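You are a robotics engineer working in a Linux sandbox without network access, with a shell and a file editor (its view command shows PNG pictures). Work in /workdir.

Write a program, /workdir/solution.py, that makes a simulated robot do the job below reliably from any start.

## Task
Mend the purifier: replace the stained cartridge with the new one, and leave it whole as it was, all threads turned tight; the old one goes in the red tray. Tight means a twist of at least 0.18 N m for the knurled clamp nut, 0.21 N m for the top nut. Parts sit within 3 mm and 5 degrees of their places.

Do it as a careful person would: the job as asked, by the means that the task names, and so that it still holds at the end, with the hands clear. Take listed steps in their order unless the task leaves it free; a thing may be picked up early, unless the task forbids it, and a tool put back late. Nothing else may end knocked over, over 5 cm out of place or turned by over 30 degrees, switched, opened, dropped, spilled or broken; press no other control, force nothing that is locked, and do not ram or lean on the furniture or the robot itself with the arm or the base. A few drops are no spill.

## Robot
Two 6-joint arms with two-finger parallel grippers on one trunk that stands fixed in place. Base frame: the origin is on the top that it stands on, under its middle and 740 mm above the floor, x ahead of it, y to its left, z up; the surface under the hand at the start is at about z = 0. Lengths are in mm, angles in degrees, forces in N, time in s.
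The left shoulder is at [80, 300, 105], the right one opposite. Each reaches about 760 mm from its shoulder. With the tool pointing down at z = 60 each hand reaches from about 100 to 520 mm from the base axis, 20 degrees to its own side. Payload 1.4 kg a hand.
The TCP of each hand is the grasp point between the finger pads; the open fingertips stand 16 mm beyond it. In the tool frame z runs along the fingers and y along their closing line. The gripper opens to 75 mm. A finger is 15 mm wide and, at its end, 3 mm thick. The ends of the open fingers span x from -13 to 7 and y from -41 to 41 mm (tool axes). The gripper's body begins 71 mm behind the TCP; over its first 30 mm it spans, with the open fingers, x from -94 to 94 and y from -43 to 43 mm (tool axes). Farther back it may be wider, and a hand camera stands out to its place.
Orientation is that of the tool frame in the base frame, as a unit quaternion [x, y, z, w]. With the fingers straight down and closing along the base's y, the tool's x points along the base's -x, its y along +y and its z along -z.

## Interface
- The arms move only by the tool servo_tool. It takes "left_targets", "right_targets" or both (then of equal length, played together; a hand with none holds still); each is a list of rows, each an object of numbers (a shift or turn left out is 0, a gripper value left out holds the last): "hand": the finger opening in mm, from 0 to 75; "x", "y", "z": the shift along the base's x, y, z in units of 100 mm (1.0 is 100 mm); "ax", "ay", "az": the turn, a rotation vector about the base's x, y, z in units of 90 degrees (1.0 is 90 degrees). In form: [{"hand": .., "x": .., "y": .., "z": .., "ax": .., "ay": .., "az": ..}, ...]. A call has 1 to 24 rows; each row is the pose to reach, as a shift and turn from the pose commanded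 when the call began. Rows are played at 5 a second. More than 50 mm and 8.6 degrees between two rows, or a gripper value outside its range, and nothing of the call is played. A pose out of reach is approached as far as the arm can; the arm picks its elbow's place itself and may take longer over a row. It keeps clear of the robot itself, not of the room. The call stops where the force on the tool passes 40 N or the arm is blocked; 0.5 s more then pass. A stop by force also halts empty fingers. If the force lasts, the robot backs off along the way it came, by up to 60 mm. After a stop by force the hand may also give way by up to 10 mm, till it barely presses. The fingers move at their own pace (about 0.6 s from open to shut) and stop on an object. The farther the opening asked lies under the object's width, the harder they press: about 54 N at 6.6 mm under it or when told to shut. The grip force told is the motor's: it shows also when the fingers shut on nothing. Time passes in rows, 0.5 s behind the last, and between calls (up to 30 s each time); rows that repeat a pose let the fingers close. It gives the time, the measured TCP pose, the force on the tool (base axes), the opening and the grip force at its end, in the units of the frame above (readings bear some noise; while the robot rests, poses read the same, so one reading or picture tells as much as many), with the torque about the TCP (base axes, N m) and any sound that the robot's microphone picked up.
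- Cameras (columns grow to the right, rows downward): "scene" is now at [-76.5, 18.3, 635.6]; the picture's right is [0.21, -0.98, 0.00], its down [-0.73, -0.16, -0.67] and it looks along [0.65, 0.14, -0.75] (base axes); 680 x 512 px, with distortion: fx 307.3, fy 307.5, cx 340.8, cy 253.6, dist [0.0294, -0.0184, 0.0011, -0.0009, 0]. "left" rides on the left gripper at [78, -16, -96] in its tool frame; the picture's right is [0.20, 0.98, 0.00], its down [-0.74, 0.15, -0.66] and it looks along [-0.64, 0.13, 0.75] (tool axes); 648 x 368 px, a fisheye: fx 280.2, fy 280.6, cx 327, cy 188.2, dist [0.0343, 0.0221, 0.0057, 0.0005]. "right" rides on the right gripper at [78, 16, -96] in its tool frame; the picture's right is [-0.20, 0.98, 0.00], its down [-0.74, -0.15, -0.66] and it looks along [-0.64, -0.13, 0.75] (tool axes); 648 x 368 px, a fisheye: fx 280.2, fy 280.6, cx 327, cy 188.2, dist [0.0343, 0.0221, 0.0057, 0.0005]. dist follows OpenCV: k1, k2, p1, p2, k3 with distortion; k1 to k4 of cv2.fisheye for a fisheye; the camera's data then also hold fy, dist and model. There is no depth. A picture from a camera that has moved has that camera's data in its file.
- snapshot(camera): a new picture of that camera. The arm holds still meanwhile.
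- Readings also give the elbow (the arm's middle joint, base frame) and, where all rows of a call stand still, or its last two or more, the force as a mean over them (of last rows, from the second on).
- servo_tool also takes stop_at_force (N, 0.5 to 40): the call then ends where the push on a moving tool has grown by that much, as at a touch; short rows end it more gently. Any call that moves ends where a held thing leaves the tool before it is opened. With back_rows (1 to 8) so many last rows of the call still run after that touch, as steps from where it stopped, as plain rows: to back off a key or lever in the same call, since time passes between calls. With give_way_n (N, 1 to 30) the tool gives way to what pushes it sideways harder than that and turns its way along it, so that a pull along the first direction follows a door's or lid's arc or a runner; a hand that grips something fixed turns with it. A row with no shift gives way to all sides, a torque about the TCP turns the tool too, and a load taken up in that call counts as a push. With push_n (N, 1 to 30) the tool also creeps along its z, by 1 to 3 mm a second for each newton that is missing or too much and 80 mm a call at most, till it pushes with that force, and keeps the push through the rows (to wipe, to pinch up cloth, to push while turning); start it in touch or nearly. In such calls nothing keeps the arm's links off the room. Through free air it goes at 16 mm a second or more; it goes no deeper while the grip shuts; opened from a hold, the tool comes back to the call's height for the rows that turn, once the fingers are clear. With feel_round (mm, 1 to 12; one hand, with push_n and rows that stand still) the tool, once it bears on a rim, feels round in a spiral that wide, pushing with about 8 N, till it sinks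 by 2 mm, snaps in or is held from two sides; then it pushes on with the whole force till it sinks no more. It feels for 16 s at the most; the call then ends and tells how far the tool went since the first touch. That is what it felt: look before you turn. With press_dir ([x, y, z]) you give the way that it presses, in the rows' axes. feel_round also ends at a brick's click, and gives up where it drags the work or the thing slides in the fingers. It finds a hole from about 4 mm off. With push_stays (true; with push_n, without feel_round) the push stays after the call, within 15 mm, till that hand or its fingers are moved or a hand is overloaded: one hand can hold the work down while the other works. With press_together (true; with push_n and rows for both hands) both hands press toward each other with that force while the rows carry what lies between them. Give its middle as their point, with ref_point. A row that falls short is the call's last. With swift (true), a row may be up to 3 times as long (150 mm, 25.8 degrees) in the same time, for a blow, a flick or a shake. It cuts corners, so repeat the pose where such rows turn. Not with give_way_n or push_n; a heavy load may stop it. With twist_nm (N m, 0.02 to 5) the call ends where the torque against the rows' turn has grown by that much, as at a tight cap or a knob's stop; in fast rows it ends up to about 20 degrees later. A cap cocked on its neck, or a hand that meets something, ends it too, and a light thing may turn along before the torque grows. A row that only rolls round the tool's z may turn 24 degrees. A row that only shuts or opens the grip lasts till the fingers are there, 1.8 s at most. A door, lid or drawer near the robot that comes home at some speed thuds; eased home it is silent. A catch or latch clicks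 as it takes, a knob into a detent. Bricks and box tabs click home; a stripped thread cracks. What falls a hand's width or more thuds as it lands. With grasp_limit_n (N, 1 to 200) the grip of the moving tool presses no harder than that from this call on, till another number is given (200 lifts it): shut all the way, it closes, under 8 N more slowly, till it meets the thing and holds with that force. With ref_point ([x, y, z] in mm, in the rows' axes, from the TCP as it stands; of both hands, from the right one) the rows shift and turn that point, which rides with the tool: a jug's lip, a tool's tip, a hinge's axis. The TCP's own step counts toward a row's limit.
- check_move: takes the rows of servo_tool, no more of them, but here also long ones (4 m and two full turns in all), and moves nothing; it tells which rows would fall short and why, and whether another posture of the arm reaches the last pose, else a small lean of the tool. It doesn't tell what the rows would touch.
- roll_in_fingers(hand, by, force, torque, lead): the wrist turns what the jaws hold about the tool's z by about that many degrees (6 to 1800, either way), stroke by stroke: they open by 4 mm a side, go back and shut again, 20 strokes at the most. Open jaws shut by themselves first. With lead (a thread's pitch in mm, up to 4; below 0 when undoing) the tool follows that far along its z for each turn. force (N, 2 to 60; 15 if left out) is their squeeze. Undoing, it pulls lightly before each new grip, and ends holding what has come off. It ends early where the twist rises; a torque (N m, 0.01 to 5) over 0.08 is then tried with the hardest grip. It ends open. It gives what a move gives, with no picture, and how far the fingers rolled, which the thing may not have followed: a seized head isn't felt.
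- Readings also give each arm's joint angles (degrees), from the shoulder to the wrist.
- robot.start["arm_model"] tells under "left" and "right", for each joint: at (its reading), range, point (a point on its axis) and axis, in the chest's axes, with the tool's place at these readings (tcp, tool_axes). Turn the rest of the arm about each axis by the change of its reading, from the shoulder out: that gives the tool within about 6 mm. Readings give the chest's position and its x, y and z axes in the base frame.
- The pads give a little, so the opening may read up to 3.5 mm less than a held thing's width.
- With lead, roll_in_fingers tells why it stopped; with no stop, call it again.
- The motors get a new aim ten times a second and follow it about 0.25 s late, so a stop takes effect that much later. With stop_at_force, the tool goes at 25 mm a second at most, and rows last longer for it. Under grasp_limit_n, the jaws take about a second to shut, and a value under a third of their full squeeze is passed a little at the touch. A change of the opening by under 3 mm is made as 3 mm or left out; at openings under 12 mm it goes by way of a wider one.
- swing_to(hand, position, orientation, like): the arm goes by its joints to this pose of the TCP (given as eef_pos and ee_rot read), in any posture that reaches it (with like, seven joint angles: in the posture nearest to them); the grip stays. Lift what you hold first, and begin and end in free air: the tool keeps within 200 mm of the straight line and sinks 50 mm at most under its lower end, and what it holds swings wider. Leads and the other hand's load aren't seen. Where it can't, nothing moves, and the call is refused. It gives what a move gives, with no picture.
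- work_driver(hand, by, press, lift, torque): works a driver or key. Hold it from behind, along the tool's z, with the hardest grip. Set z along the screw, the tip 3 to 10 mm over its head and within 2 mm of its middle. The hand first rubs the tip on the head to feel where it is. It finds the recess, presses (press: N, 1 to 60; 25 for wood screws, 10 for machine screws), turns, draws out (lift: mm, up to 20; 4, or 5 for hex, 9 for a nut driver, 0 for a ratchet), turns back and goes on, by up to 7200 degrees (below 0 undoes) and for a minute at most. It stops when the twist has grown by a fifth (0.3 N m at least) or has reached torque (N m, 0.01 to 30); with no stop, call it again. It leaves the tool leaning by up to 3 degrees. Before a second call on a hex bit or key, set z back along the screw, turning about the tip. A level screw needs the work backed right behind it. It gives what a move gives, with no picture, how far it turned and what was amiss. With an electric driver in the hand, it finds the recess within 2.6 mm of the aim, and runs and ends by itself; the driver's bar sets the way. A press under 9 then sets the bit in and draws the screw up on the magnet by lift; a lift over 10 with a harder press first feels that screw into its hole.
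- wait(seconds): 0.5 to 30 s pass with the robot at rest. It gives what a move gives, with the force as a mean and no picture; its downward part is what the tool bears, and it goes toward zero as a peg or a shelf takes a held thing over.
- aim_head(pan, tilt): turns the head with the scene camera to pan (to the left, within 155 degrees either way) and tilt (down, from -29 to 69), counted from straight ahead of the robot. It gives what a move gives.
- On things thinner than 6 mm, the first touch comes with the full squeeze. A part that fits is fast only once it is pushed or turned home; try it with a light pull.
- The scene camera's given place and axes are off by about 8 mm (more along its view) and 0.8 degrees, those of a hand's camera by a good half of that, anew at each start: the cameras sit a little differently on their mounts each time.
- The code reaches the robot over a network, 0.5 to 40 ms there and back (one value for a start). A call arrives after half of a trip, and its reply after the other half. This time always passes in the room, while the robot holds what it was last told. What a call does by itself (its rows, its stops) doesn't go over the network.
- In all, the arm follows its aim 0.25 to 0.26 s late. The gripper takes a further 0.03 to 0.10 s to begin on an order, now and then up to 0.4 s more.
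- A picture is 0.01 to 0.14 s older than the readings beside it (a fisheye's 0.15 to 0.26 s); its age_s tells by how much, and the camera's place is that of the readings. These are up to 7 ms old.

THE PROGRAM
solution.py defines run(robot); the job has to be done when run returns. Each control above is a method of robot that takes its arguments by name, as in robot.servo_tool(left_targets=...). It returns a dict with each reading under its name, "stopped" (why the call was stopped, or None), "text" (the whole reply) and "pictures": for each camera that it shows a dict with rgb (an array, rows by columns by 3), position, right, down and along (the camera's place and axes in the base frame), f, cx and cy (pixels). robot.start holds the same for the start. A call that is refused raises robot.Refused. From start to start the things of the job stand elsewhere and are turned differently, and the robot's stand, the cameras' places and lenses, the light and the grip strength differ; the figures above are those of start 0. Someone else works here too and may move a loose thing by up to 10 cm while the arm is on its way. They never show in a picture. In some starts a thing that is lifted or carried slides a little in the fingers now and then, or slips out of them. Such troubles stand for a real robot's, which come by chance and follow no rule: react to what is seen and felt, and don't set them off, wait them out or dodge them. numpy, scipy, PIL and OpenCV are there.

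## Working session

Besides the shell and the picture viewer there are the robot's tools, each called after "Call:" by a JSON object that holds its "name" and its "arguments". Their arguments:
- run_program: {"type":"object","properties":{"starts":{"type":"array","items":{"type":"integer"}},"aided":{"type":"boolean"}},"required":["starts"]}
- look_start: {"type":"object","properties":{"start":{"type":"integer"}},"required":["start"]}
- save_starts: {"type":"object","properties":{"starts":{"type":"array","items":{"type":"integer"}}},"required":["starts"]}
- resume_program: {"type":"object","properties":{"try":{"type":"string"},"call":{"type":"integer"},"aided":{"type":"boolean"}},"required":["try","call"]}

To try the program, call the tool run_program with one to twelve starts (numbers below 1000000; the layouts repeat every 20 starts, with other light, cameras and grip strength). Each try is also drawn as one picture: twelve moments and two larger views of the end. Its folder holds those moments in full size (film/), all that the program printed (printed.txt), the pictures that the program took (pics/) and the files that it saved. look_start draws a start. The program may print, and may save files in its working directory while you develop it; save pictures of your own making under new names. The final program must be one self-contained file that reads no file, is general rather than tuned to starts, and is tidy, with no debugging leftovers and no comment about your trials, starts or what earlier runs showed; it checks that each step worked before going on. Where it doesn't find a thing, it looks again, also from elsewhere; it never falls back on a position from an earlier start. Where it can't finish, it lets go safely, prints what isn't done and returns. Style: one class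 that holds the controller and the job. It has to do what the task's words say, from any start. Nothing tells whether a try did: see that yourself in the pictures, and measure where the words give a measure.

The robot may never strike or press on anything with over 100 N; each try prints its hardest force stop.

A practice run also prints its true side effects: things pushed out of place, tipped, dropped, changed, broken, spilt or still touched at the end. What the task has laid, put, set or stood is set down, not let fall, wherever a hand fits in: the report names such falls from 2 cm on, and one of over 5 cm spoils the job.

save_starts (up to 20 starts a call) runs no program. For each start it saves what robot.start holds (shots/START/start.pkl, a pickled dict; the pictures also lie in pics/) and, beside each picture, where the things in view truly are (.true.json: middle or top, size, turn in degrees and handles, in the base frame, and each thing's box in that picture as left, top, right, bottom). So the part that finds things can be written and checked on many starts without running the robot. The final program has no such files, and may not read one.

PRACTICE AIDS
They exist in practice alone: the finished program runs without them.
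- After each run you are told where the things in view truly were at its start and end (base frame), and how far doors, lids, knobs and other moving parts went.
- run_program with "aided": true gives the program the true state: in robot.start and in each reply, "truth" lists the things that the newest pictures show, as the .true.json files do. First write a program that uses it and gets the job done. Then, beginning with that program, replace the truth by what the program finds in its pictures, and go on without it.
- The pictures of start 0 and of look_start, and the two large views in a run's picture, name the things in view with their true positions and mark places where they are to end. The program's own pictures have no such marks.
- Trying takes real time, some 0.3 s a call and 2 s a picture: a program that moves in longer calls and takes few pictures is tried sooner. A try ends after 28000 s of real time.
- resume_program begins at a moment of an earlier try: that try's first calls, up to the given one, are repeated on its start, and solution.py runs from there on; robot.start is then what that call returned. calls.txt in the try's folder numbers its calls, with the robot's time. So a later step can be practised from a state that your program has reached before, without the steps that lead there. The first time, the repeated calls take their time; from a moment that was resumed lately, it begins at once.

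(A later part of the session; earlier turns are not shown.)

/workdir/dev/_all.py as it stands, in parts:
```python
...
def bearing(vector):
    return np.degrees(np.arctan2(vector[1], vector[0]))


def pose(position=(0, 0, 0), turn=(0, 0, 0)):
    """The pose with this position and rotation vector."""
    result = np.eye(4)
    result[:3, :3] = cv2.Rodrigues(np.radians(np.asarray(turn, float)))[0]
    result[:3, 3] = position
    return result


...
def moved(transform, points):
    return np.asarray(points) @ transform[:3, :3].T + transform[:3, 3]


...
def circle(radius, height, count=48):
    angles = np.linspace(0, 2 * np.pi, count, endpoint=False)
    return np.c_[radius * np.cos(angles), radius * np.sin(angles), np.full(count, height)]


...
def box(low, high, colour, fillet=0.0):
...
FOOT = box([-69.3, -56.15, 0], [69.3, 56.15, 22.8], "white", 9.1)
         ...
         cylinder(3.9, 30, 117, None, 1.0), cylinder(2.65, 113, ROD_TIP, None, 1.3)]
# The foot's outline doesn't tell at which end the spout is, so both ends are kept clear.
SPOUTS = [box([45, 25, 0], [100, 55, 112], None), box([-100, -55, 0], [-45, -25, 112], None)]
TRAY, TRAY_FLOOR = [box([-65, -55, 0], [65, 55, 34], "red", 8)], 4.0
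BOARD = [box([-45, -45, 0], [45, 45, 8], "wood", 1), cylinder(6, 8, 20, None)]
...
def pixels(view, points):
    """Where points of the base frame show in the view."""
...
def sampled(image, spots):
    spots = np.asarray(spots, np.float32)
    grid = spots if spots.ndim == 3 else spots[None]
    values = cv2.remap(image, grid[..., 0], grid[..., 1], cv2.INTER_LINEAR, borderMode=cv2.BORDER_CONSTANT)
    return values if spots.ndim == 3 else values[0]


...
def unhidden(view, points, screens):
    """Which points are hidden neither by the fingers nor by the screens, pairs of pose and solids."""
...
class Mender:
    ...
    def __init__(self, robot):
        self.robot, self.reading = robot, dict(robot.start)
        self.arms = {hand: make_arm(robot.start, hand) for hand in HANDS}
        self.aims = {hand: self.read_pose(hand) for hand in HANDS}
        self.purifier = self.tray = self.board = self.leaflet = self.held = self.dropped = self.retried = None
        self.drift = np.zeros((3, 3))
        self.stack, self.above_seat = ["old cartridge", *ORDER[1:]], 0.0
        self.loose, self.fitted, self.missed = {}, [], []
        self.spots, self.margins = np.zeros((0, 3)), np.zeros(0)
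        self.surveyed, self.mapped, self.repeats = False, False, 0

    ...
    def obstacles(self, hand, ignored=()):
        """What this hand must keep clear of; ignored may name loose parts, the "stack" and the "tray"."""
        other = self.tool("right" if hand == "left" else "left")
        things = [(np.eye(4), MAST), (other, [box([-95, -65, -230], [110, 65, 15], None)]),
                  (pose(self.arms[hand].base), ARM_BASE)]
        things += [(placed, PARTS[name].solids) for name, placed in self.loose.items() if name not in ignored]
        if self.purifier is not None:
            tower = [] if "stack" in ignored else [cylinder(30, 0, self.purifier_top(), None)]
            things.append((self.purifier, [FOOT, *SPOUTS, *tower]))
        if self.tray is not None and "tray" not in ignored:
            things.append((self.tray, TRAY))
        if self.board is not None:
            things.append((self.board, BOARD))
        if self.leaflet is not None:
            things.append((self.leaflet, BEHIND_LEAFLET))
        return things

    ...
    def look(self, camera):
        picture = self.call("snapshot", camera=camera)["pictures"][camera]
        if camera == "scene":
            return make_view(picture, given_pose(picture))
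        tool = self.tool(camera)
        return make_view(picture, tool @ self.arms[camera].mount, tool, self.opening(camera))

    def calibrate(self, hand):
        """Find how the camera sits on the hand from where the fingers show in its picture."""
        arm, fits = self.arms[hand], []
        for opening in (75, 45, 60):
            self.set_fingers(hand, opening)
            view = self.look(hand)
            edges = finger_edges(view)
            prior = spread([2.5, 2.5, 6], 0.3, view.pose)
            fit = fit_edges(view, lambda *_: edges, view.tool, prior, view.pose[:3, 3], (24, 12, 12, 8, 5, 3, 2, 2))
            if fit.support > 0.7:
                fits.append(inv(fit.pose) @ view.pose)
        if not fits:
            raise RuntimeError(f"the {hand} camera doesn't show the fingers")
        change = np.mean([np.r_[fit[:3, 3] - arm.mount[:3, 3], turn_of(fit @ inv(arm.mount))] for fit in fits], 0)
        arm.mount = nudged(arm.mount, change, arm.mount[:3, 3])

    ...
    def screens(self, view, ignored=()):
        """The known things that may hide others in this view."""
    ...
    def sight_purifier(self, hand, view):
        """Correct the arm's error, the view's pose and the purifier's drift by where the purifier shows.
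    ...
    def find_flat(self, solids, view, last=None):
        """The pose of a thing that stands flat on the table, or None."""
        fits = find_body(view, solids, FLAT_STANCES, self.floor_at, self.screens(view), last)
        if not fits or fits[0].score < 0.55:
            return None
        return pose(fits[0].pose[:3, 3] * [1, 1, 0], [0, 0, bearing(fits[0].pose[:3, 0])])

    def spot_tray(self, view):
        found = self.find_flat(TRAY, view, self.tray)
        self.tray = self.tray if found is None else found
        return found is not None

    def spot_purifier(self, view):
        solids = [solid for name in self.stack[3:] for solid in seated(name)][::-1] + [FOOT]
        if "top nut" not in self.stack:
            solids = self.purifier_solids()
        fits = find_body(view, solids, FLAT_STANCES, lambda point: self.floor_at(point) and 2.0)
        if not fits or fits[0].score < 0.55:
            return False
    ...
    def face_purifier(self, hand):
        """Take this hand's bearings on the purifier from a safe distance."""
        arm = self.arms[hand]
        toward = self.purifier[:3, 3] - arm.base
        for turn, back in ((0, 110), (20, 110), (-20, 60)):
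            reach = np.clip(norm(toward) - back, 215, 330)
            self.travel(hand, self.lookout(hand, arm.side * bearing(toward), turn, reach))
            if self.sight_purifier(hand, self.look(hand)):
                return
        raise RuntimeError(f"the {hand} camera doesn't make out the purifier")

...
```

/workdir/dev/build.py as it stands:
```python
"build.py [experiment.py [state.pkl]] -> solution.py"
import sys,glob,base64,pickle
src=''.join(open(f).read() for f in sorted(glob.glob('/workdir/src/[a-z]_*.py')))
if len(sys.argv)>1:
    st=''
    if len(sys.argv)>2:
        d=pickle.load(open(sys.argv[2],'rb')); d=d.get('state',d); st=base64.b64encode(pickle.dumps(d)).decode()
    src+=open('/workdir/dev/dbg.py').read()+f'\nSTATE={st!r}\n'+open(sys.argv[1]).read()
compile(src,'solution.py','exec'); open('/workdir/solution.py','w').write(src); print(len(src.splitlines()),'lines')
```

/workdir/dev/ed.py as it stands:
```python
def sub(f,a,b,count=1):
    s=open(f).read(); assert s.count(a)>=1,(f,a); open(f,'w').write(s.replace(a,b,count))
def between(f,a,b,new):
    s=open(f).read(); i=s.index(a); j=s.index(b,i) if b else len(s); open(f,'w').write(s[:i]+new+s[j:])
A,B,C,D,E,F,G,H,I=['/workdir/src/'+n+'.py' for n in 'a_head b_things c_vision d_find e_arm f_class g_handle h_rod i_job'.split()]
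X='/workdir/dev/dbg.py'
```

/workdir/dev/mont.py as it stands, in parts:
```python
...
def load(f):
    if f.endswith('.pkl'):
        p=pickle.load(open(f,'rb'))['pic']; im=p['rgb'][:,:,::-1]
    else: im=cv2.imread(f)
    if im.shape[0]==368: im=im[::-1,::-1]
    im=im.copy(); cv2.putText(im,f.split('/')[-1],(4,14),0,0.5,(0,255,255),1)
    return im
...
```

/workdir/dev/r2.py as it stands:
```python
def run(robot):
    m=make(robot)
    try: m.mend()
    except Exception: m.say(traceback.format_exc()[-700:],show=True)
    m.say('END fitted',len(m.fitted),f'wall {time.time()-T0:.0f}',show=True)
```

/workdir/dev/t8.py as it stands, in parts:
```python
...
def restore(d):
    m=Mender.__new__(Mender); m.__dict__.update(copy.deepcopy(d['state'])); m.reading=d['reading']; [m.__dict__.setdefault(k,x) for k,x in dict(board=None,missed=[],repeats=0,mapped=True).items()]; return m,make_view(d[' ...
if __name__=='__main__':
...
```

View /workdir/pics/a.png

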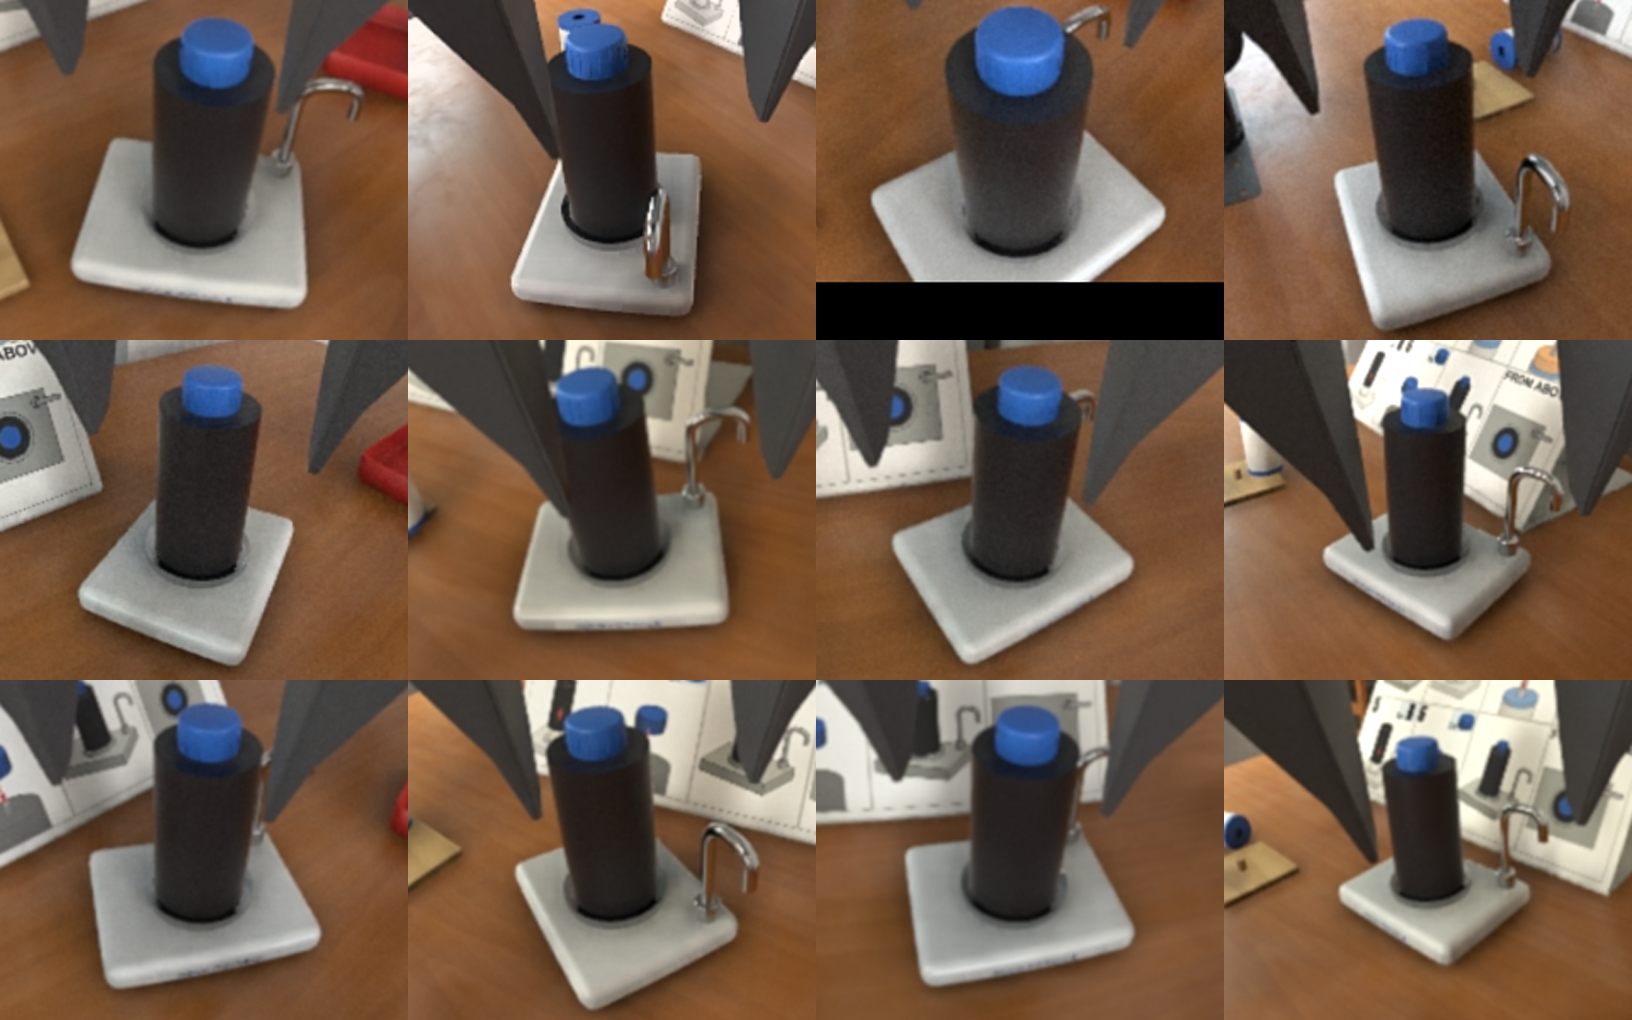

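```bash
cd /workdir/dev; cat > u9.py <<'E'
from t8 import *
ims=[]
for s in sorted(glob.glob('/workdir/runs/01[67]_start*')):
    L=[l for l in open(f'{s}/log.txt') if 'sight' in l][:2]; out=[]
    for l in L:
        n=int(re.match(r'\[(\d+)',l)[1]); d=pickle.load(open(f'{s}/v{n}.pkl','rb')); m,v=restore(d); m.sight_purifier(d['camera'],v)
        sg=1 if m.purifier[1,0]<0 else -1
        for k in (sg,-sg):
            patch=moved(m.purifier,k*np.array([52,39,0])+np.vstack([circle(r,23.5,16) for r in (4,8)]))
            seen=unhidden(v,patch,m.screens(v)); g=sampled(v.image,pixels(v,patch)).mean(1)
            out.append(f"{'spout' if k==sg else 'plain'} {seen.mean():.2f} {g.std()/g.mean():.3f}")
    print(s[-12:],' | '.join(out))
E
python u9.py
```

```text
s/016_start0 spout 0.00 0.026 | plain 1.00 0.014 | spout 1.00 0.159 | plain 1.00 0.028
s/016_start1 spout 0.12 0.364 | plain 1.00 0.022 | spout 1.00 0.182 | plain 1.00 0.018
/016_start11 spout 0.00 0.083 | plain 0.00 nan | spout 1.00 0.219 | plain 1.00 0.025
/016_start13 spout 0.41 0.403 | plain 1.00 0.032 | spout 1.00 0.229 | plain 1.00 0.035
/016_start16 spout 0.59 0.336 | plain 1.00 0.009 | spout 1.00 0.152 | plain 1.00 0.015
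s/016_start4 spout 0.00 0.048 | plain 1.00 0.017 | spout 1.00 0.145 | plain 1.00 0.016
s/016_start6 spout 0.00 0.055 | plain 0.00 nan | spout 1.00 0.164 | plain 1.00 0.021
s/016_start9 spout 0.00 0.092 | plain 1.00 0.014 | spout 1.00 0.255 | plain 1.00 0.020
/017_start22 spout 1.00 0.074 | plain 1.00 0.020 | spout 1.00 0.170 | plain 0.00 0.062
/017_start23 spout 0.00 0.037 | plain 0.00 nan | spout 1.00 0.186 | plain 1.00 0.026
/017_start24 spout 0.00 0.034 | plain 1.00 0.021 | spout 1.00 0.110 | plain 1.00 0.022
/017_start25 spout 0.00 0.028 | plain 1.00 0.020 | spout 1.00 0.264 | plain 0.88 0.069
/017_start27 spout 0.50 0.411 | plain 1.00 0.024 | spout 1.00 0.166 | plain 1.00 0.018
/017_start28 spout 0.50 0.377 | plain 1.00 0.020 | spout 1.00 0.185 | plain 1.00 0.020
/017_start30 spout 0.00 0.219 | plain 1.00 0.014 | spout 1.00 0.239 | plain 0.41 0.339
/017_start32 spout 0.00 0.254 | plain 1.00 0.016 | spout 1.00 0.156 | plain 1.00 0.029
/017_start33 spout 0.47 0.376 | plain 1.00 0.024 | spout 1.00 0.219 | plain 0.94 0.027
/017_start34 spout 0.91 0.168 | plain 1.00 0.022 | spout 1.00 0.172 | plain 1.00 0.019
/017_start35 spout 0.16 0.408 | plain 1.00 0.021 | spout 1.00 0.188 | plain 1.00 0.052
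/017_start39 spout 0.00 0.302 | plain 1.00 0.022 | spout 1.00 0.162 | plain 1.00 0.038/workdir/dev/u9.py:11: RuntimeWarning: invalid value encountered in scalar divide
  out.append(f"{'spout' if k==sg else 'plain'} {seen.mean():.2f} {g.std()/g.mean():.3f}")
```

```bash
cd /workdir/dev; python - <<'E'
from ed import *
sub(B,'''# The foot's outline doesn't tell at which end the spout is, so both ends are kept clear.
SPOUTS = [box([45, 25, 0], [100, 55, 112], None), box([-100, -55, 0], [-45, -25, 112], None)]
''','''# The foot's outline doesn't tell on which of two corners the spout stands.
SPOUTS = [box([45, 25, 0], [100, 55, 112], None), box([-100, -55, 0], [-45, -25, 112], None)]
SPOUT_CORNERS = [np.vstack([circle(4, 23.5, 16), circle(8, 23.5, 16)]) + [52 * end, 39 * end, 0] for end in (1, -1)]
''')
sub(F,"[FOOT, *SPOUTS, *tower]","[FOOT, *self.spouts, *tower]")
sub(F,"        self.drift = np.zeros((3, 3))\n","        self.drift, self.spouts = np.zeros((3, 3)), SPOUTS\n")
sub(F,'''[0, 0, bearing(fits[0].pose[:3, 0])])
        return True

    def viewpoints''','''[0, 0, bearing(fits[0].pose[:3, 0])])
        self.spouts = SPOUTS
        return True

    def spot_spout(self, view):
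        """If one of the two corners of the foot shows plain, the spout is on the other one."""
        for corner, other in zip(SPOUT_CORNERS, SPOUTS[::-1]):
            patch = moved(self.purifier, corner)
            grey = sampled(view.image, pixels(view, patch)).mean(1)
            if unhidden(view, patch, self.screens(view)).all() and grey.std() < 0.045 * grey.mean():
                self.spouts = [other]

    def viewpoints''')
sub(F,'''            if self.sight_purifier(hand, self.look(hand)):
                return
        raise RuntimeError(f"the {hand} camera doesn't make''','''            view = self.look(hand)
            if self.sight_purifier(hand, view):
                return self.spot_spout(view)
        raise RuntimeError(f"the {hand} camera doesn't make''')
sub('p1.py',"    m.tray=","    m.spouts=SPOUTS[:1]\n    m.tray=")
sub('t8.py',"dict(board=None,","dict(spouts=SPOUTS,board=None,")
E
python p1.py; cd ../runs; grep -h -B3 "left the tool" 01[2-7]*/log.txt | cut -c1-200 | head -60
```

```text
0 direct l at [341. 313.  70.] hd 3 pitch 20 cost 0.0 0.0s
1 lying l at [272. 308.  27.] hd -259 pitch -42 cost 21.2 ? at [155.  47.  58.] hd -54 pitch 48 cost 12.6 1.3s
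2 direct l at [327. 277.  70.] hd -5 pitch 20 cost 0.0 0.1s
3 lying l at [380. 273.  26.] hd 3 pitch 38 cost 18.2 ? at [317. 426.  59.] hd -245 pitch -52 cost 14.1 4.7s
4 direct l at [323. 160.  70.] hd -28 pitch 26 cost 0.0 0.3s
5 direct l at [292. 393.  70.] hd 22 pitch 20 cost 0.6 0.0s
6 direct l at [231. 313.  70.] hd 50 pitch 20 cost 5.2 0.1s
7 direct l at [276. 231.  70.] hd 13 pitch 20 cost 3.0 0.5s
8 lying l at [334. 415.  26.] hd -253 pitch 38 cost 22.2 ? at [166.  42.  59.] hd 21 pitch -52 cost 13.9 4.4s
9 direct l at [236. 154.  70.] hd -9 pitch 20 cost 3.0 0.2s
10 direct l at [306. 339.  70.] hd 9 pitch 20 cost 0.8 0.1s
11 direct l at [257. 287.  70.] hd 42 pitch 20 cost 4.5 0.1s
12 lying l at [308. 265.  26.] hd -81 pitch 38 cost 27.7 ? at [341. 166.  59.] hd 78 pitch -52 cost 19.8 5.1s
13 lying l at [345. 186.  26.] hd 2 pitch 38 cost 28.2 ? at [164.  45.  59.] hd 51 pitch -52 cost 23.1 1.6s
14 lying l at [332. 202.  26.] hd 4 pitch 38 cost 18.8 ? at [166.  42.  59.] hd 21 pitch -52 cost 13.6 2.0s
15 direct l at [283. 159.  70.] hd -32 pitch 20 cost 0.0 0.2s
16 direct l at [239. 144.  70.] hd -26 pitch 20 cost 1.8 0.1s
17 lying l at [408. 373.  26.] hd 52 pitch 38 cost 20.5 ? at [166.   2.  59.] hd 18 pitch -52 cost 14.5 5.0s
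18 direct l at [307. 192.  70.] hd -24 pitch 20 cost 0.0 0.3s
19 direct l at [328. 210.  70.] hd -19 pitch 20 cost 0.0 0.1s
[191 t324]   spot new cartridge True [338.5 159.8  44.3] [0. 0. 1.] ['0.84/0.88', '0.84/0.90', '0.21/0.28', '0.17/0.23']
[192 t326]   before shut new cartridge [-39.3 196.7  65.3] hd -25.6 F [1.5, -1.3, 0.8] T [0.04, 0.02, 0.03] w 64.1
[193 t328]   shut [-39.  196.4   9. ] hd -25.8 F [0.6, -0.2, -0.9] T [0.01, 0.02, 0.01] w 40.6
[194 t330]   ! servo_tool stopped in row 5 (left hand): the held thing left the tool; the commanded pose is now the measured one {}
--
[241 t372]   before shut disc [-234.2  118.5   16. ] hd -39.9 F [-0.3, -0.6, 0.5] T [0.02, 0.02, 0.0] w 63.5
[242 t373]   shut [-234.9  119.3    3.8] hd -39.8 F [-1.0, 0.1, -0.7] T [0.02, -0.02, -0.01] w 38.8
[244 t374]   grip disc True [ 0.7  0.3 -0.1] [ 0.1  0.3 -0. ] s0.92 n82 w 38.8
[245 t377]   ! servo_tool stopped in row 5 (left hand): the held thing left the tool; the commanded pose is now the measured one {'heard': 'thud'}
--
[78 t140]   sight left 287 [ 1.  -0.1 -0.6] [ 0.1 -0.   0. ] s0.87 n287 drift [-0.7  0. ] 0.0
[81 t143]   before shut housing [ -0.5   0.9 115.9] hd -60.0 F [0.1, 0.6, -1.1] T [-0.03, -0.05, -0.01] w 74.5
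[82 t144]   shut [-0.5  1.1 23.8] hd -60.1 F [-1.0, -0.7, 1.4] T [-0.01, -0.02, -0.01] w 57.1
[83 t146]   ! servo_tool stopped in row 6 (left hand): the held thing left the tool; the commanded pose is now the measured one {}
```

```bash
cd /workdir/dev; python build.py r2.py
```

```text
1757 lines
```

Call:
{"name": "run_program", "arguments": {"starts": [41,43,44,48,50,52,53,54,55,57,58,59]}}

```text
start 41: the program ran to its end; ended at 0 s after 0 calls; force stops 0; side effects: none; picture: runs/021_start41/film.png
truly, at the start (base frame, mm): purifier foot middle [242.0, -68.0, 72.0], turned -122.0 degrees; new cartridge middle [276.0, 286.0, 19.0], turned -169.0 degrees; purifier housing middle [248.0, -58.0, 79.0], turned -122.0 degrees; top nut middle [248.0, -58.0, 143.0], turned -122.0 degrees; scrap top [245.0, -307.0, 4.0], turned -64.0 degrees; purifier leaflet middle [542.0, 209.0, 133.0], turned -87.0 degrees; red tray middle [245.0, -307.0, 15.0], turned -64.0 degrees; spare board middle [260.0, 190.0, 10.0], turned -90.0 degrees
truly, at the end (base frame, mm): purifier foot middle [242.0, -68.0, 72.0], turned -122.0 degrees; new cartridge middle [276.0, 286.0, 19.0], turned -169.0 degrees; purifier housing middle [248.0, -58.0, 79.0], turned -122.0 degrees; top nut middle [248.0, -58.0, 143.0], turned -122.0 degrees; scrap top [245.0, -307.0, 4.0], turned -64.0 degrees; purifier leaflet middle [542.0, 209.0, 133.0], turned -87.0 degrees; red tray middle [245.0, -307.0, 15.0], turned -64.0 degrees; spare board middle [260.0, 190.0, 10.0], turned -90.0 degrees
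[0 t0] 
    try: m.mend()
         ~~~~~~^^
  File "solution.py", line 1638, in mend
    if not self.step():
           ~~~~~~~~~^^
  File "solution.py", line 1730, in step
    self.checkpoint(f'stack {self.stack[-1:]} held {self.held and self.held.name} fitted {len(self.fitted)} wall {time.time()-T0:.0f}')
    ~~~~~~~~~~~~~~~^^^^^^^^^^^^^^^^^^^^^^^^^^^^^^^^^^^^^^^^^^^^^^^^^^^^^^^^^^^^^^^^^^^^^^^^^^^^^^^^^^^^^^^^^^^^^^^^^^^^^^^^^^^^^^^^^^^^
  File "solution.py", line 1694, in checkpoint
    pickle.dump(self.state(),open(f'state{self.n}.pkl','wb')); self.say('checkpoint',tag)
    ~~~~~~~~~~~^^^^^^^^^^^^^^^^^^^^^^^^^^^^^^^^^^^^^^^^^^^^^^
AttributeError: Can't get local object 'box.<locals>.distance'

[0 t0] END fitted 0 wall 0

start 43: the program ran to its end; ended at 0 s after 0 calls; force stops 0; side effects: none; picture: runs/021_start43/film.png
truly, at the start (base frame, mm): purifier foot middle [191.0, 89.0, 72.0], turned -99.0 degrees; new cartridge middle [404.0, 274.0, 19.0], turned 93.0 degrees; purifier housing middle [193.0, 101.0, 79.0], turned -99.0 degrees; top nut middle [193.0, 101.0, 143.0], turned -99.0 degrees; scrap top [306.0, -205.0, 4.0], turned -68.0 degrees; spare board middle [310.0, 240.0, 10.0], turned -90.0 degrees; red tray middle [306.0, -205.0, 15.0], turned -68.0 degrees; purifier leaflet middle [599.0, 234.0, 133.0], turned -85.0 degrees
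truly, at the end (base frame, mm): purifier foot middle [191.0, 89.0, 72.0], turned -99.0 degrees; new cartridge middle [404.0, 274.0, 19.0], turned 93.0 degrees; purifier housing middle [193.0, 101.0, 79.0], turned -99.0 degrees; top nut middle [193.0, 101.0, 143.0], turned -99.0 degrees; scrap top [306.0, -205.0, 4.0], turned -68.0 degrees; spare board middle [310.0, 240.0, 10.0], turned -90.0 degrees; red tray middle [306.0, -205.0, 15.0], turned -68.0 degrees; purifier leaflet middle [599.0, 234.0, 133.0], turned -85.0 degrees
[0 t0] 
    try: m.mend()
         ~~~~~~^^
  File "solution.py", line 1638, in mend
    if not self.step():
           ~~~~~~~~~^^
  File "solution.py", line 1730, in step
    self.checkpoint(f'stack {self.stack[-1:]} held {self.held and self.held.name} fitted {len(self.fitted)} wall {time.time()-T0:.0f}')
    ~~~~~~~~~~~~~~~^^^^^^^^^^^^^^^^^^^^^^^^^^^^^^^^^^^^^^^^^^^^^^^^^^^^^^^^^^^^^^^^^^^^^^^^^^^^^^^^^^^^^^^^^^^^^^^^^^^^^^^^^^^^^^^^^^^^
  File "solution.py", line 1694, in checkpoint
    pickle.dump(self.state(),open(f'state{self.n}.pkl','wb')); self.say('checkpoint',tag)
    ~~~~~~~~~~~^^^^^^^^^^^^^^^^^^^^^^^^^^^^^^^^^^^^^^^^^^^^^^
AttributeError: Can't get local object 'box.<locals>.distance'

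[0 t0] END fitted 0 wall 0

start 44: the program ran to its end; ended at 0 s after 0 calls; force stops 0; side effects: none; picture: runs/021_start44/film.png
truly, at the start (base frame, mm): purifier foot middle [372.0, -52.0, 72.0], turned -64.0 degrees; new cartridge middle [327.0, 158.0, 43.0], turned 100.0 degrees; purifier housing middle [367.0, -41.0, 79.0], turned -64.0 degrees; top nut middle [367.0, -41.0, 143.0], turned -64.0 degrees; scrap top [306.0, -307.0, 4.0], turned -91.0 degrees; red tray middle [306.0, -307.0, 15.0], turned -91.0 degrees; spare board middle [310.0, 190.0, 10.0], turned -90.0 degrees; purifier leaflet middle [583.0, 167.0, 133.0], turned -90.0 degrees
truly, at the end (base frame, mm): purifier foot middle [372.0, -52.0, 72.0], turned -64.0 degrees; new cartridge middle [327.0, 158.0, 43.0], turned 100.0 degrees; purifier housing middle [367.0, -41.0, 79.0], turned -64.0 degrees; top nut middle [367.0, -41.0, 143.0], turned -64.0 degrees; scrap top [306.0, -307.0, 4.0], turned -91.0 degrees; red tray middle [306.0, -307.0, 15.0], turned -91.0 degrees; spare board middle [310.0, 190.0, 10.0], turned -90.0 degrees; purifier leaflet middle [583.0, 167.0, 133.0], turned -90.0 degrees
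[0 t0] 
    try: m.mend()
         ~~~~~~^^
  File "solution.py", line 1638, in mend
    if not self.step():
           ~~~~~~~~~^^
  File "solution.py", line 1730, in step
    self.checkpoint(f'stack {self.stack[-1:]} held {self.held and self.held.name} fitted {len(self.fitted)} wall {time.time()-T0:.0f}')
    ~~~~~~~~~~~~~~~^^^^^^^^^^^^^^^^^^^^^^^^^^^^^^^^^^^^^^^^^^^^^^^^^^^^^^^^^^^^^^^^^^^^^^^^^^^^^^^^^^^^^^^^^^^^^^^^^^^^^^^^^^^^^^^^^^^^
  File "solution.py", line 1694, in checkpoint
    pickle.dump(self.state(),open(f'state{self.n}.pkl','wb')); self.say('checkpoint',tag)
    ~~~~~~~~~~~^^^^^^^^^^^^^^^^^^^^^^^^^^^^^^^^^^^^^^^^^^^^^^
AttributeError: Can't get local object 'box.<locals>.distance'

[0 t0] END fitted 0 wall 0

start 48: the program ran to its end; ended at 0 s after 0 calls; force stops 0; side effects: none; picture: runs/021_start48/film.png
truly, at the start (base frame, mm): purifier foot middle [400.0, 132.0, 72.0], turned -91.0 degrees; new cartridge middle [327.0, 438.0, 19.0], turned 17.0 degrees; purifier housing middle [400.0, 144.0, 79.0], turned -91.0 degrees; top nut middle [400.0, 144.0, 143.0], turned -91.0 degrees; scrap top [296.0, -116.0, 4.0], turned -88.0 degrees; spare board middle [310.0, 340.0, 10.0], turned -90.0 degrees; purifier leaflet middle [607.0, 230.0, 133.0], turned -93.0 degrees; red tray middle [296.0, -116.0, 15.0], turned -88.0 degrees
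truly, at the end (base frame, mm): purifier foot middle [400.0, 132.0, 72.0], turned -91.0 degrees; new cartridge middle [327.0, 438.0, 19.0], turned 17.0 degrees; purifier housing middle [400.0, 144.0, 79.0], turned -91.0 degrees; top nut middle [400.0, 144.0, 143.0], turned -91.0 degrees; scrap top [296.0, -116.0, 4.0], turned -88.0 degrees; spare board middle [310.0, 340.0, 10.0], turned -90.0 degrees; purifier leaflet middle [607.0, 230.0, 133.0], turned -93.0 degrees; red tray middle [296.0, -116.0, 15.0], turned -88.0 degrees
[0 t0] 
    try: m.mend()
         ~~~~~~^^
  File "solution.py", line 1638, in mend
    if not self.step():
           ~~~~~~~~~^^
  File "solution.py", line 1730, in step
    self.checkpoint(f'stack {self.stack[-1:]} held {self.held and self.held.name} fitted {len(self.fitted)} wall {time.time()-T0:.0f}')
    ~~~~~~~~~~~~~~~^^^^^^^^^^^^^^^^^^^^^^^^^^^^^^^^^^^^^^^^^^^^^^^^^^^^^^^^^^^^^^^^^^^^^^^^^^^^^^^^^^^^^^^^^^^^^^^^^^^^^^^^^^^^^^^^^^^^
  File "solution.py", line 1694, in checkpoint
    pickle.dump(self.state(),open(f'state{self.n}.pkl','wb')); self.say('checkpoint',tag)
    ~~~~~~~~~~~^^^^^^^^^^^^^^^^^^^^^^^^^^^^^^^^^^^^^^^^^^^^^^
AttributeError: Can't get local object 'box.<locals>.distance'

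[0 t0] END fitted 0 wall 0

start 50: the program ran to its end; ended at 0 s after 0 calls; force stops 0; side effects: none; picture: runs/021_start50/film.png
truly, at the start (base frame, mm): purifier foot middle [399.0, 112.0, 72.0], turned -90.0 degrees; new cartridge middle [310.0, 340.0, 43.0], turned -90.0 degrees; purifier housing middle [399.0, 125.0, 79.0], turned -90.0 degrees; top nut middle [399.0, 125.0, 143.0], turned -90.0 degrees; scrap top [317.0, -77.0, 4.0], turned -104.0 degrees; spare board middle [310.0, 340.0, 10.0], turned -90.0 degrees; purifier leaflet middle [591.0, 157.0, 133.0], turned -95.0 degrees; red tray middle [317.0, -77.0, 15.0], turned -104.0 degrees
truly, at the end (base frame, mm): purifier foot middle [399.0, 112.0, 72.0], turned -90.0 degrees; new cartridge middle [310.0, 340.0, 43.0], turned -90.0 degrees; purifier housing middle [399.0, 125.0, 79.0], turned -90.0 degrees; top nut middle [399.0, 125.0, 143.0], turned -90.0 degrees; scrap top [317.0, -77.0, 4.0], turned -104.0 degrees; spare board middle [310.0, 340.0, 10.0], turned -90.0 degrees; purifier leaflet middle [591.0, 157.0, 133.0], turned -95.0 degrees; red tray middle [317.0, -77.0, 15.0], turned -104.0 degrees
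[0 t0] 
    try: m.mend()
         ~~~~~~^^
  File "solution.py", line 1638, in mend
    if not self.step():
           ~~~~~~~~~^^
  File "solution.py", line 1730, in step
    self.checkpoint(f'stack {self.stack[-1:]} held {self.held and self.held.name} fitted {len(self.fitted)} wall {time.time()-T0:.0f}')
    ~~~~~~~~~~~~~~~^^^^^^^^^^^^^^^^^^^^^^^^^^^^^^^^^^^^^^^^^^^^^^^^^^^^^^^^^^^^^^^^^^^^^^^^^^^^^^^^^^^^^^^^^^^^^^^^^^^^^^^^^^^^^^^^^^^^
  File "solution.py", line 1694, in checkpoint
    pickle.dump(self.state(),open(f'state{self.n}.pkl','wb')); self.say('checkpoint',tag)
    ~~~~~~~~~~~^^^^^^^^^^^^^^^^^^^^^^^^^^^^^^^^^^^^^^^^^^^^^^
AttributeError: Can't get local object 'box.<locals>.distance'

[0 t0] END fitted 0 wall 0

start 52: the program ran to its end; ended at 0 s after 0 calls; force stops 0; side effects: none; picture: runs/021_start52/film.png
truly, at the start (base frame, mm): purifier foot middle [190.0, 67.0, 72.0], turned -61.0 degrees; new cartridge middle [312.0, 241.0, 19.0], turned 9.0 degrees; purifier housing middle [184.0, 78.0, 79.0], turned -61.0 degrees; top nut middle [184.0, 78.0, 143.0], turned -61.0 degrees; scrap top [266.0, -175.0, 4.0], turned -96.0 degrees; purifier leaflet middle [534.0, 241.0, 133.0], turned -88.0 degrees; spare board middle [260.0, 340.0, 10.0], turned -90.0 degrees; red tray middle [266.0, -175.0, 15.0], turned -96.0 degrees
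truly, at the end (base frame, mm): purifier foot middle [190.0, 67.0, 72.0], turned -61.0 degrees; new cartridge middle [312.0, 241.0, 19.0], turned 9.0 degrees; purifier housing middle [184.0, 78.0, 79.0], turned -61.0 degrees; top nut middle [184.0, 78.0, 143.0], turned -61.0 degrees; scrap top [266.0, -175.0, 4.0], turned -96.0 degrees; purifier leaflet middle [534.0, 241.0, 133.0], turned -88.0 degrees; spare board middle [260.0, 340.0, 10.0], turned -90.0 degrees; red tray middle [266.0, -175.0, 15.0], turned -96.0 degrees
[0 t0] 
    try: m.mend()
         ~~~~~~^^
  File "solution.py", line 1638, in mend
    if not self.step():
           ~~~~~~~~~^^
  File "solution.py", line 1730, in step
    self.checkpoint(f'stack {self.stack[-1:]} held {self.held and self.held.name} fitted {len(self.fitted)} wall {time.time()-T0:.0f}')
    ~~~~~~~~~~~~~~~^^^^^^^^^^^^^^^^^^^^^^^^^^^^^^^^^^^^^^^^^^^^^^^^^^^^^^^^^^^^^^^^^^^^^^^^^^^^^^^^^^^^^^^^^^^^^^^^^^^^^^^^^^^^^^^^^^^^
  File "solution.py", line 1694, in checkpoint
    pickle.dump(self.state(),open(f'state{self.n}.pkl','wb')); self.say('checkpoint',tag)
    ~~~~~~~~~~~^^^^^^^^^^^^^^^^^^^^^^^^^^^^^^^^^^^^^^^^^^^^^^
AttributeError: Can't get local object 'box.<locals>.distance'

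[0 t0] END fitted 0 wall 0

start 53: the program ran to its end; ended at 0 s after 0 calls; force stops 0; side effects: none; picture: runs/021_start53/film.png
truly, at the start (base frame, mm): purifier foot middle [257.0, -50.0, 72.0], turned -124.0 degrees; new cartridge middle [369.0, 187.0, 19.0], turned -88.0 degrees; purifier housing middle [264.0, -39.0, 79.0], turned -124.0 degrees; top nut middle [264.0, -39.0, 143.0], turned -124.0 degrees; scrap top [267.0, -262.0, 4.0], turned -87.0 degrees; red tray middle [267.0, -262.0, 15.0], turned -87.0 degrees; purifier leaflet middle [524.0, 151.0, 133.0], turned -86.0 degrees; spare board middle [260.0, 190.0, 10.0], turned -90.0 degrees
truly, at the end (base frame, mm): purifier foot middle [257.0, -50.0, 72.0], turned -124.0 degrees; new cartridge middle [369.0, 187.0, 19.0], turned -88.0 degrees; purifier housing middle [264.0, -39.0, 79.0], turned -124.0 degrees; top nut middle [264.0, -39.0, 143.0], turned -124.0 degrees; scrap top [267.0, -262.0, 4.0], turned -87.0 degrees; red tray middle [267.0, -262.0, 15.0], turned -87.0 degrees; purifier leaflet middle [524.0, 151.0, 133.0], turned -86.0 degrees; spare board middle [260.0, 190.0, 10.0], turned -90.0 degrees
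[0 t0] 
    try: m.mend()
         ~~~~~~^^
  File "solution.py", line 1638, in mend
    if not self.step():
           ~~~~~~~~~^^
  File "solution.py", line 1730, in step
    self.checkpoint(f'stack {self.stack[-1:]} held {self.held and self.held.name} fitted {len(self.fitted)} wall {time.time()-T0:.0f}')
    ~~~~~~~~~~~~~~~^^^^^^^^^^^^^^^^^^^^^^^^^^^^^^^^^^^^^^^^^^^^^^^^^^^^^^^^^^^^^^^^^^^^^^^^^^^^^^^^^^^^^^^^^^^^^^^^^^^^^^^^^^^^^^^^^^^^
  File "solution.py", line 1694, in checkpoint
    pickle.dump(self.state(),open(f'state{self.n}.pkl','wb')); self.say('checkpoint',tag)
    ~~~~~~~~~~~^^^^^^^^^^^^^^^^^^^^^^^^^^^^^^^^^^^^^^^^^^^^^^
AttributeError: Can't get local object 'box.<locals>.distance'

[0 t0] END fitted 0 wall 0

start 54: the program ran to its end; ended at 0 s after 0 calls; force stops 0; side effects: none; picture: runs/021_start54/film.png
truly, at the start (base frame, mm): purifier foot middle [320.0, -82.0, 72.0], turned -126.0 degrees; new cartridge middle [356.0, 204.0, 19.0], turned -86.0 degrees; purifier housing middle [327.0, -72.0, 79.0], turned -126.0 degrees; top nut middle [327.0, -72.0, 143.0], turned -126.0 degrees; scrap top [253.0, -294.0, 4.0], turned -89.0 degrees; red tray middle [253.0, -294.0, 15.0], turned -89.0 degrees; spare board middle [260.0, 190.0, 10.0], turned -90.0 degrees; purifier leaflet middle [552.0, 147.0, 133.0], turned -85.0 degrees
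truly, at the end (base frame, mm): purifier foot middle [320.0, -82.0, 72.0], turned -126.0 degrees; new cartridge middle [356.0, 204.0, 19.0], turned -86.0 degrees; purifier housing middle [327.0, -72.0, 79.0], turned -126.0 degrees; top nut middle [327.0, -72.0, 143.0], turned -126.0 degrees; scrap top [253.0, -294.0, 4.0], turned -89.0 degrees; red tray middle [253.0, -294.0, 15.0], turned -89.0 degrees; spare board middle [260.0, 190.0, 10.0], turned -90.0 degrees; purifier leaflet middle [552.0, 147.0, 133.0], turned -85.0 degrees
[0 t0] 
    try: m.mend()
         ~~~~~~^^
  File "solution.py", line 1638, in mend
    if not self.step():
           ~~~~~~~~~^^
  File "solution.py", line 1730, in step
    self.checkpoint(f'stack {self.stack[-1:]} held {self.held and self.held.name} fitted {len(self.fitted)} wall {time.time()-T0:.0f}')
    ~~~~~~~~~~~~~~~^^^^^^^^^^^^^^^^^^^^^^^^^^^^^^^^^^^^^^^^^^^^^^^^^^^^^^^^^^^^^^^^^^^^^^^^^^^^^^^^^^^^^^^^^^^^^^^^^^^^^^^^^^^^^^^^^^^^
  File "solution.py", line 1694, in checkpoint
    pickle.dump(self.state(),open(f'state{self.n}.pkl','wb')); self.say('checkpoint',tag)
    ~~~~~~~~~~~^^^^^^^^^^^^^^^^^^^^^^^^^^^^^^^^^^^^^^^^^^^^^^
AttributeError: Can't get local object 'box.<locals>.distance'

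[0 t0] END fitted 0 wall 0

start 55: the program ran to its end; ended at 0 s after 0 calls; force stops 0; side effects: none; picture: runs/021_start55/film.png
truly, at the start (base frame, mm): purifier foot middle [286.0, -47.0, 72.0], turned -115.0 degrees; new cartridge middle [286.0, 157.0, 43.0], turned -79.0 degrees; purifier housing middle [292.0, -36.0, 79.0], turned -115.0 degrees; top nut middle [292.0, -36.0, 143.0], turned -115.0 degrees; scrap top [250.0, -278.0, 4.0], turned -104.0 degrees; red tray middle [250.0, -278.0, 15.0], turned -104.0 degrees; spare board middle [260.0, 190.0, 10.0], turned -90.0 degrees; purifier leaflet middle [550.0, 86.0, 133.0], turned -87.0 degrees
truly, at the end (base frame, mm): purifier foot middle [286.0, -47.0, 72.0], turned -115.0 degrees; new cartridge middle [286.0, 157.0, 43.0], turned -79.0 degrees; purifier housing middle [292.0, -36.0, 79.0], turned -115.0 degrees; top nut middle [292.0, -36.0, 143.0], turned -115.0 degrees; scrap top [250.0, -278.0, 4.0], turned -104.0 degrees; red tray middle [250.0, -278.0, 15.0], turned -104.0 degrees; spare board middle [260.0, 190.0, 10.0], turned -90.0 degrees; purifier leaflet middle [550.0, 86.0, 133.0], turned -87.0 degrees
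[0 t0] 
    try: m.mend()
         ~~~~~~^^
  File "solution.py", line 1638, in mend
    if not self.step():
           ~~~~~~~~~^^
  File "solution.py", line 1730, in step
    self.checkpoint(f'stack {self.stack[-1:]} held {self.held and self.held.name} fitted {len(self.fitted)} wall {time.time()-T0:.0f}')
    ~~~~~~~~~~~~~~~^^^^^^^^^^^^^^^^^^^^^^^^^^^^^^^^^^^^^^^^^^^^^^^^^^^^^^^^^^^^^^^^^^^^^^^^^^^^^^^^^^^^^^^^^^^^^^^^^^^^^^^^^^^^^^^^^^^^
  File "solution.py", line 1694, in checkpoint
    pickle.dump(self.state(),open(f'state{self.n}.pkl','wb')); self.say('checkpoint',tag)
    ~~~~~~~~~~~^^^^^^^^^^^^^^^^^^^^^^^^^^^^^^^^^^^^^^^^^^^^^^
AttributeError: Can't get local object 'box.<locals>.distance'

[0 t0] END fitted 0 wall 0

start 57: the program ran to its end; ended at 0 s after 0 calls; force stops 0; side effects: none; picture: runs/021_start57/film.png
truly, at the start (base frame, mm): purifier foot middle [346.0, 142.0, 72.0], turned -94.0 degrees; new cartridge middle [423.0, 392.0, 19.0], turned 142.0 degrees; purifier housing middle [347.0, 154.0, 79.0], turned -94.0 degrees; top nut middle [347.0, 154.0, 143.0], turned -94.0 degrees; scrap top [314.0, -175.0, 4.0], turned -59.0 degrees; spare board middle [310.0, 340.0, 10.0], turned -90.0 degrees; purifier leaflet middle [574.0, 262.0, 133.0], turned -103.0 degrees; red tray middle [314.0, -175.0, 15.0], turned -59.0 degrees
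truly, at the end (base frame, mm): purifier foot middle [346.0, 142.0, 72.0], turned -94.0 degrees; new cartridge middle [423.0, 392.0, 19.0], turned 142.0 degrees; purifier housing middle [347.0, 154.0, 79.0], turned -94.0 degrees; top nut middle [347.0, 154.0, 143.0], turned -94.0 degrees; scrap top [314.0, -175.0, 4.0], turned -59.0 degrees; spare board middle [310.0, 340.0, 10.0], turned -90.0 degrees; purifier leaflet middle [574.0, 262.0, 133.0], turned -103.0 degrees; red tray middle [314.0, -175.0, 15.0], turned -59.0 degrees
[0 t0] 
    try: m.mend()
         ~~~~~~^^
  File "solution.py", line 1638, in mend
    if not self.step():
           ~~~~~~~~~^^
  File "solution.py", line 1730, in step
    self.checkpoint(f'stack {self.stack[-1:]} held {self.held and self.held.name} fitted {len(self.fitted)} wall {time.time()-T0:.0f}')
    ~~~~~~~~~~~~~~~^^^^^^^^^^^^^^^^^^^^^^^^^^^^^^^^^^^^^^^^^^^^^^^^^^^^^^^^^^^^^^^^^^^^^^^^^^^^^^^^^^^^^^^^^^^^^^^^^^^^^^^^^^^^^^^^^^^^
  File "solution.py", line 1694, in checkpoint
    pickle.dump(self.state(),open(f'state{self.n}.pkl','wb')); self.say('checkpoint',tag)
    ~~~~~~~~~~~^^^^^^^^^^^^^^^^^^^^^^^^^^^^^^^^^^^^^^^^^^^^^^
AttributeError: Can't get local object 'box.<locals>.distance'

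[0 t0] END fitted 0 wall 0

start 58: the program ran to its end; ended at 0 s after 0 calls; force stops 0; side effects: none; picture: runs/021_start58/film.png
truly, at the start (base frame, mm): purifier foot middle [275.0, 26.0, 72.0], turned -126.0 degrees; new cartridge middle [310.0, 190.0, 43.0], turned -90.0 degrees; purifier housing middle [282.0, 36.0, 79.0], turned -126.0 degrees; top nut middle [282.0, 36.0, 143.0], turned -126.0 degrees; scrap top [301.0, -314.0, 4.0], turned -99.0 degrees; red tray middle [301.0, -314.0, 15.0], turned -99.0 degrees; spare board middle [310.0, 190.0, 10.0], turned -90.0 degrees; purifier leaflet middle [588.0, 41.0, 133.0], turned -96.0 degrees
truly, at the end (base frame, mm): purifier foot middle [275.0, 26.0, 72.0], turned -126.0 degrees; new cartridge middle [310.0, 190.0, 43.0], turned -90.0 degrees; purifier housing middle [282.0, 36.0, 79.0], turned -126.0 degrees; top nut middle [282.0, 36.0, 143.0], turned -126.0 degrees; scrap top [301.0, -314.0, 4.0], turned -99.0 degrees; red tray middle [301.0, -314.0, 15.0], turned -99.0 degrees; spare board middle [310.0, 190.0, 10.0], turned -90.0 degrees; purifier leaflet middle [588.0, 41.0, 133.0], turned -96.0 degrees
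[0 t0] 
    try: m.mend()
         ~~~~~~^^
  File "solution.py", line 1638, in mend
    if not self.step():
           ~~~~~~~~~^^
  File "solution.py", line 1730, in step
    self.checkpoint(f'stack {self.stack[-1:]} held {self.held and self.held.name} fitted {len(self.fitted)} wall {time.time()-T0:.0f}')
    ~~~~~~~~~~~~~~~^^^^^^^^^^^^^^^^^^^^^^^^^^^^^^^^^^^^^^^^^^^^^^^^^^^^^^^^^^^^^^^^^^^^^^^^^^^^^^^^^^^^^^^^^^^^^^^^^^^^^^^^^^^^^^^^^^^^
  File "solution.py", line 1694, in checkpoint
    pickle.dump(self.state(),open(f'state{self.n}.pkl','wb')); self.say('checkpoint',tag)
    ~~~~~~~~~~~^^^^^^^^^^^^^^^^^^^^^^^^^^^^^^^^^^^^^^^^^^^^^^
AttributeError: Can't get local object 'box.<locals>.distance'

[0 t0] END fitted 0 wall 0

start 59: the program ran to its end; ended at 0 s after 0 calls; force stops 0; side effects: none; picture: runs/021_start59/film.png
truly, at the start (base frame, mm): purifier foot middle [214.0, 42.0, 72.0], turned -64.0 degrees; new cartridge middle [332.0, 209.0, 43.0], turned -54.0 degrees; purifier housing middle [209.0, 53.0, 79.0], turned -64.0 degrees; top nut middle [209.0, 53.0, 143.0], turned -64.0 degrees; scrap top [304.0, -185.0, 4.0], turned -64.0 degrees; spare board middle [310.0, 240.0, 10.0], turned -90.0 degrees; red tray middle [304.0, -185.0, 15.0], turned -64.0 degrees; purifier leaflet middle [610.0, 116.0, 133.0], turned -92.0 degrees
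truly, at the end (base frame, mm): purifier foot middle [214.0, 42.0, 72.0], turned -64.0 degrees; new cartridge middle [332.0, 209.0, 43.0], turned -54.0 degrees; purifier housing middle [209.0, 53.0, 79.0], turned -64.0 degrees; top nut middle [209.0, 53.0, 143.0], turned -64.0 degrees; scrap top [304.0, -185.0, 4.0], turned -64.0 degrees; spare board middle [310.0, 240.0, 10.0], turned -90.0 degrees; red tray middle [304.0, -185.0, 15.0], turned -64.0 degrees; purifier leaflet middle [610.0, 116.0, 133.0], turned -92.0 degrees
[0 t0] 
    try: m.mend()
         ~~~~~~^^
  File "solution.py", line 1638, in mend
    if not self.step():
           ~~~~~~~~~^^
  File "solution.py", line 1730, in step
    self.checkpoint(f'stack {self.stack[-1:]} held {self.held and self.held.name} fitted {len(self.fitted)} wall {time.time()-T0:.0f}')
    ~~~~~~~~~~~~~~~^^^^^^^^^^^^^^^^^^^^^^^^^^^^^^^^^^^^^^^^^^^^^^^^^^^^^^^^^^^^^^^^^^^^^^^^^^^^^^^^^^^^^^^^^^^^^^^^^^^^^^^^^^^^^^^^^^^^
  File "solution.py", line 1694, in checkpoint
    pickle.dump(self.state(),open(f'state{self.n}.pkl','wb')); self.say('checkpoint',tag)
    ~~~~~~~~~~~^^^^^^^^^^^^^^^^^^^^^^^^^^^^^^^^^^^^^^^^^^^^^^
AttributeError: Can't get local object 'box.<locals>.distance'

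[0 t0] END fitted 0 wall 0
```

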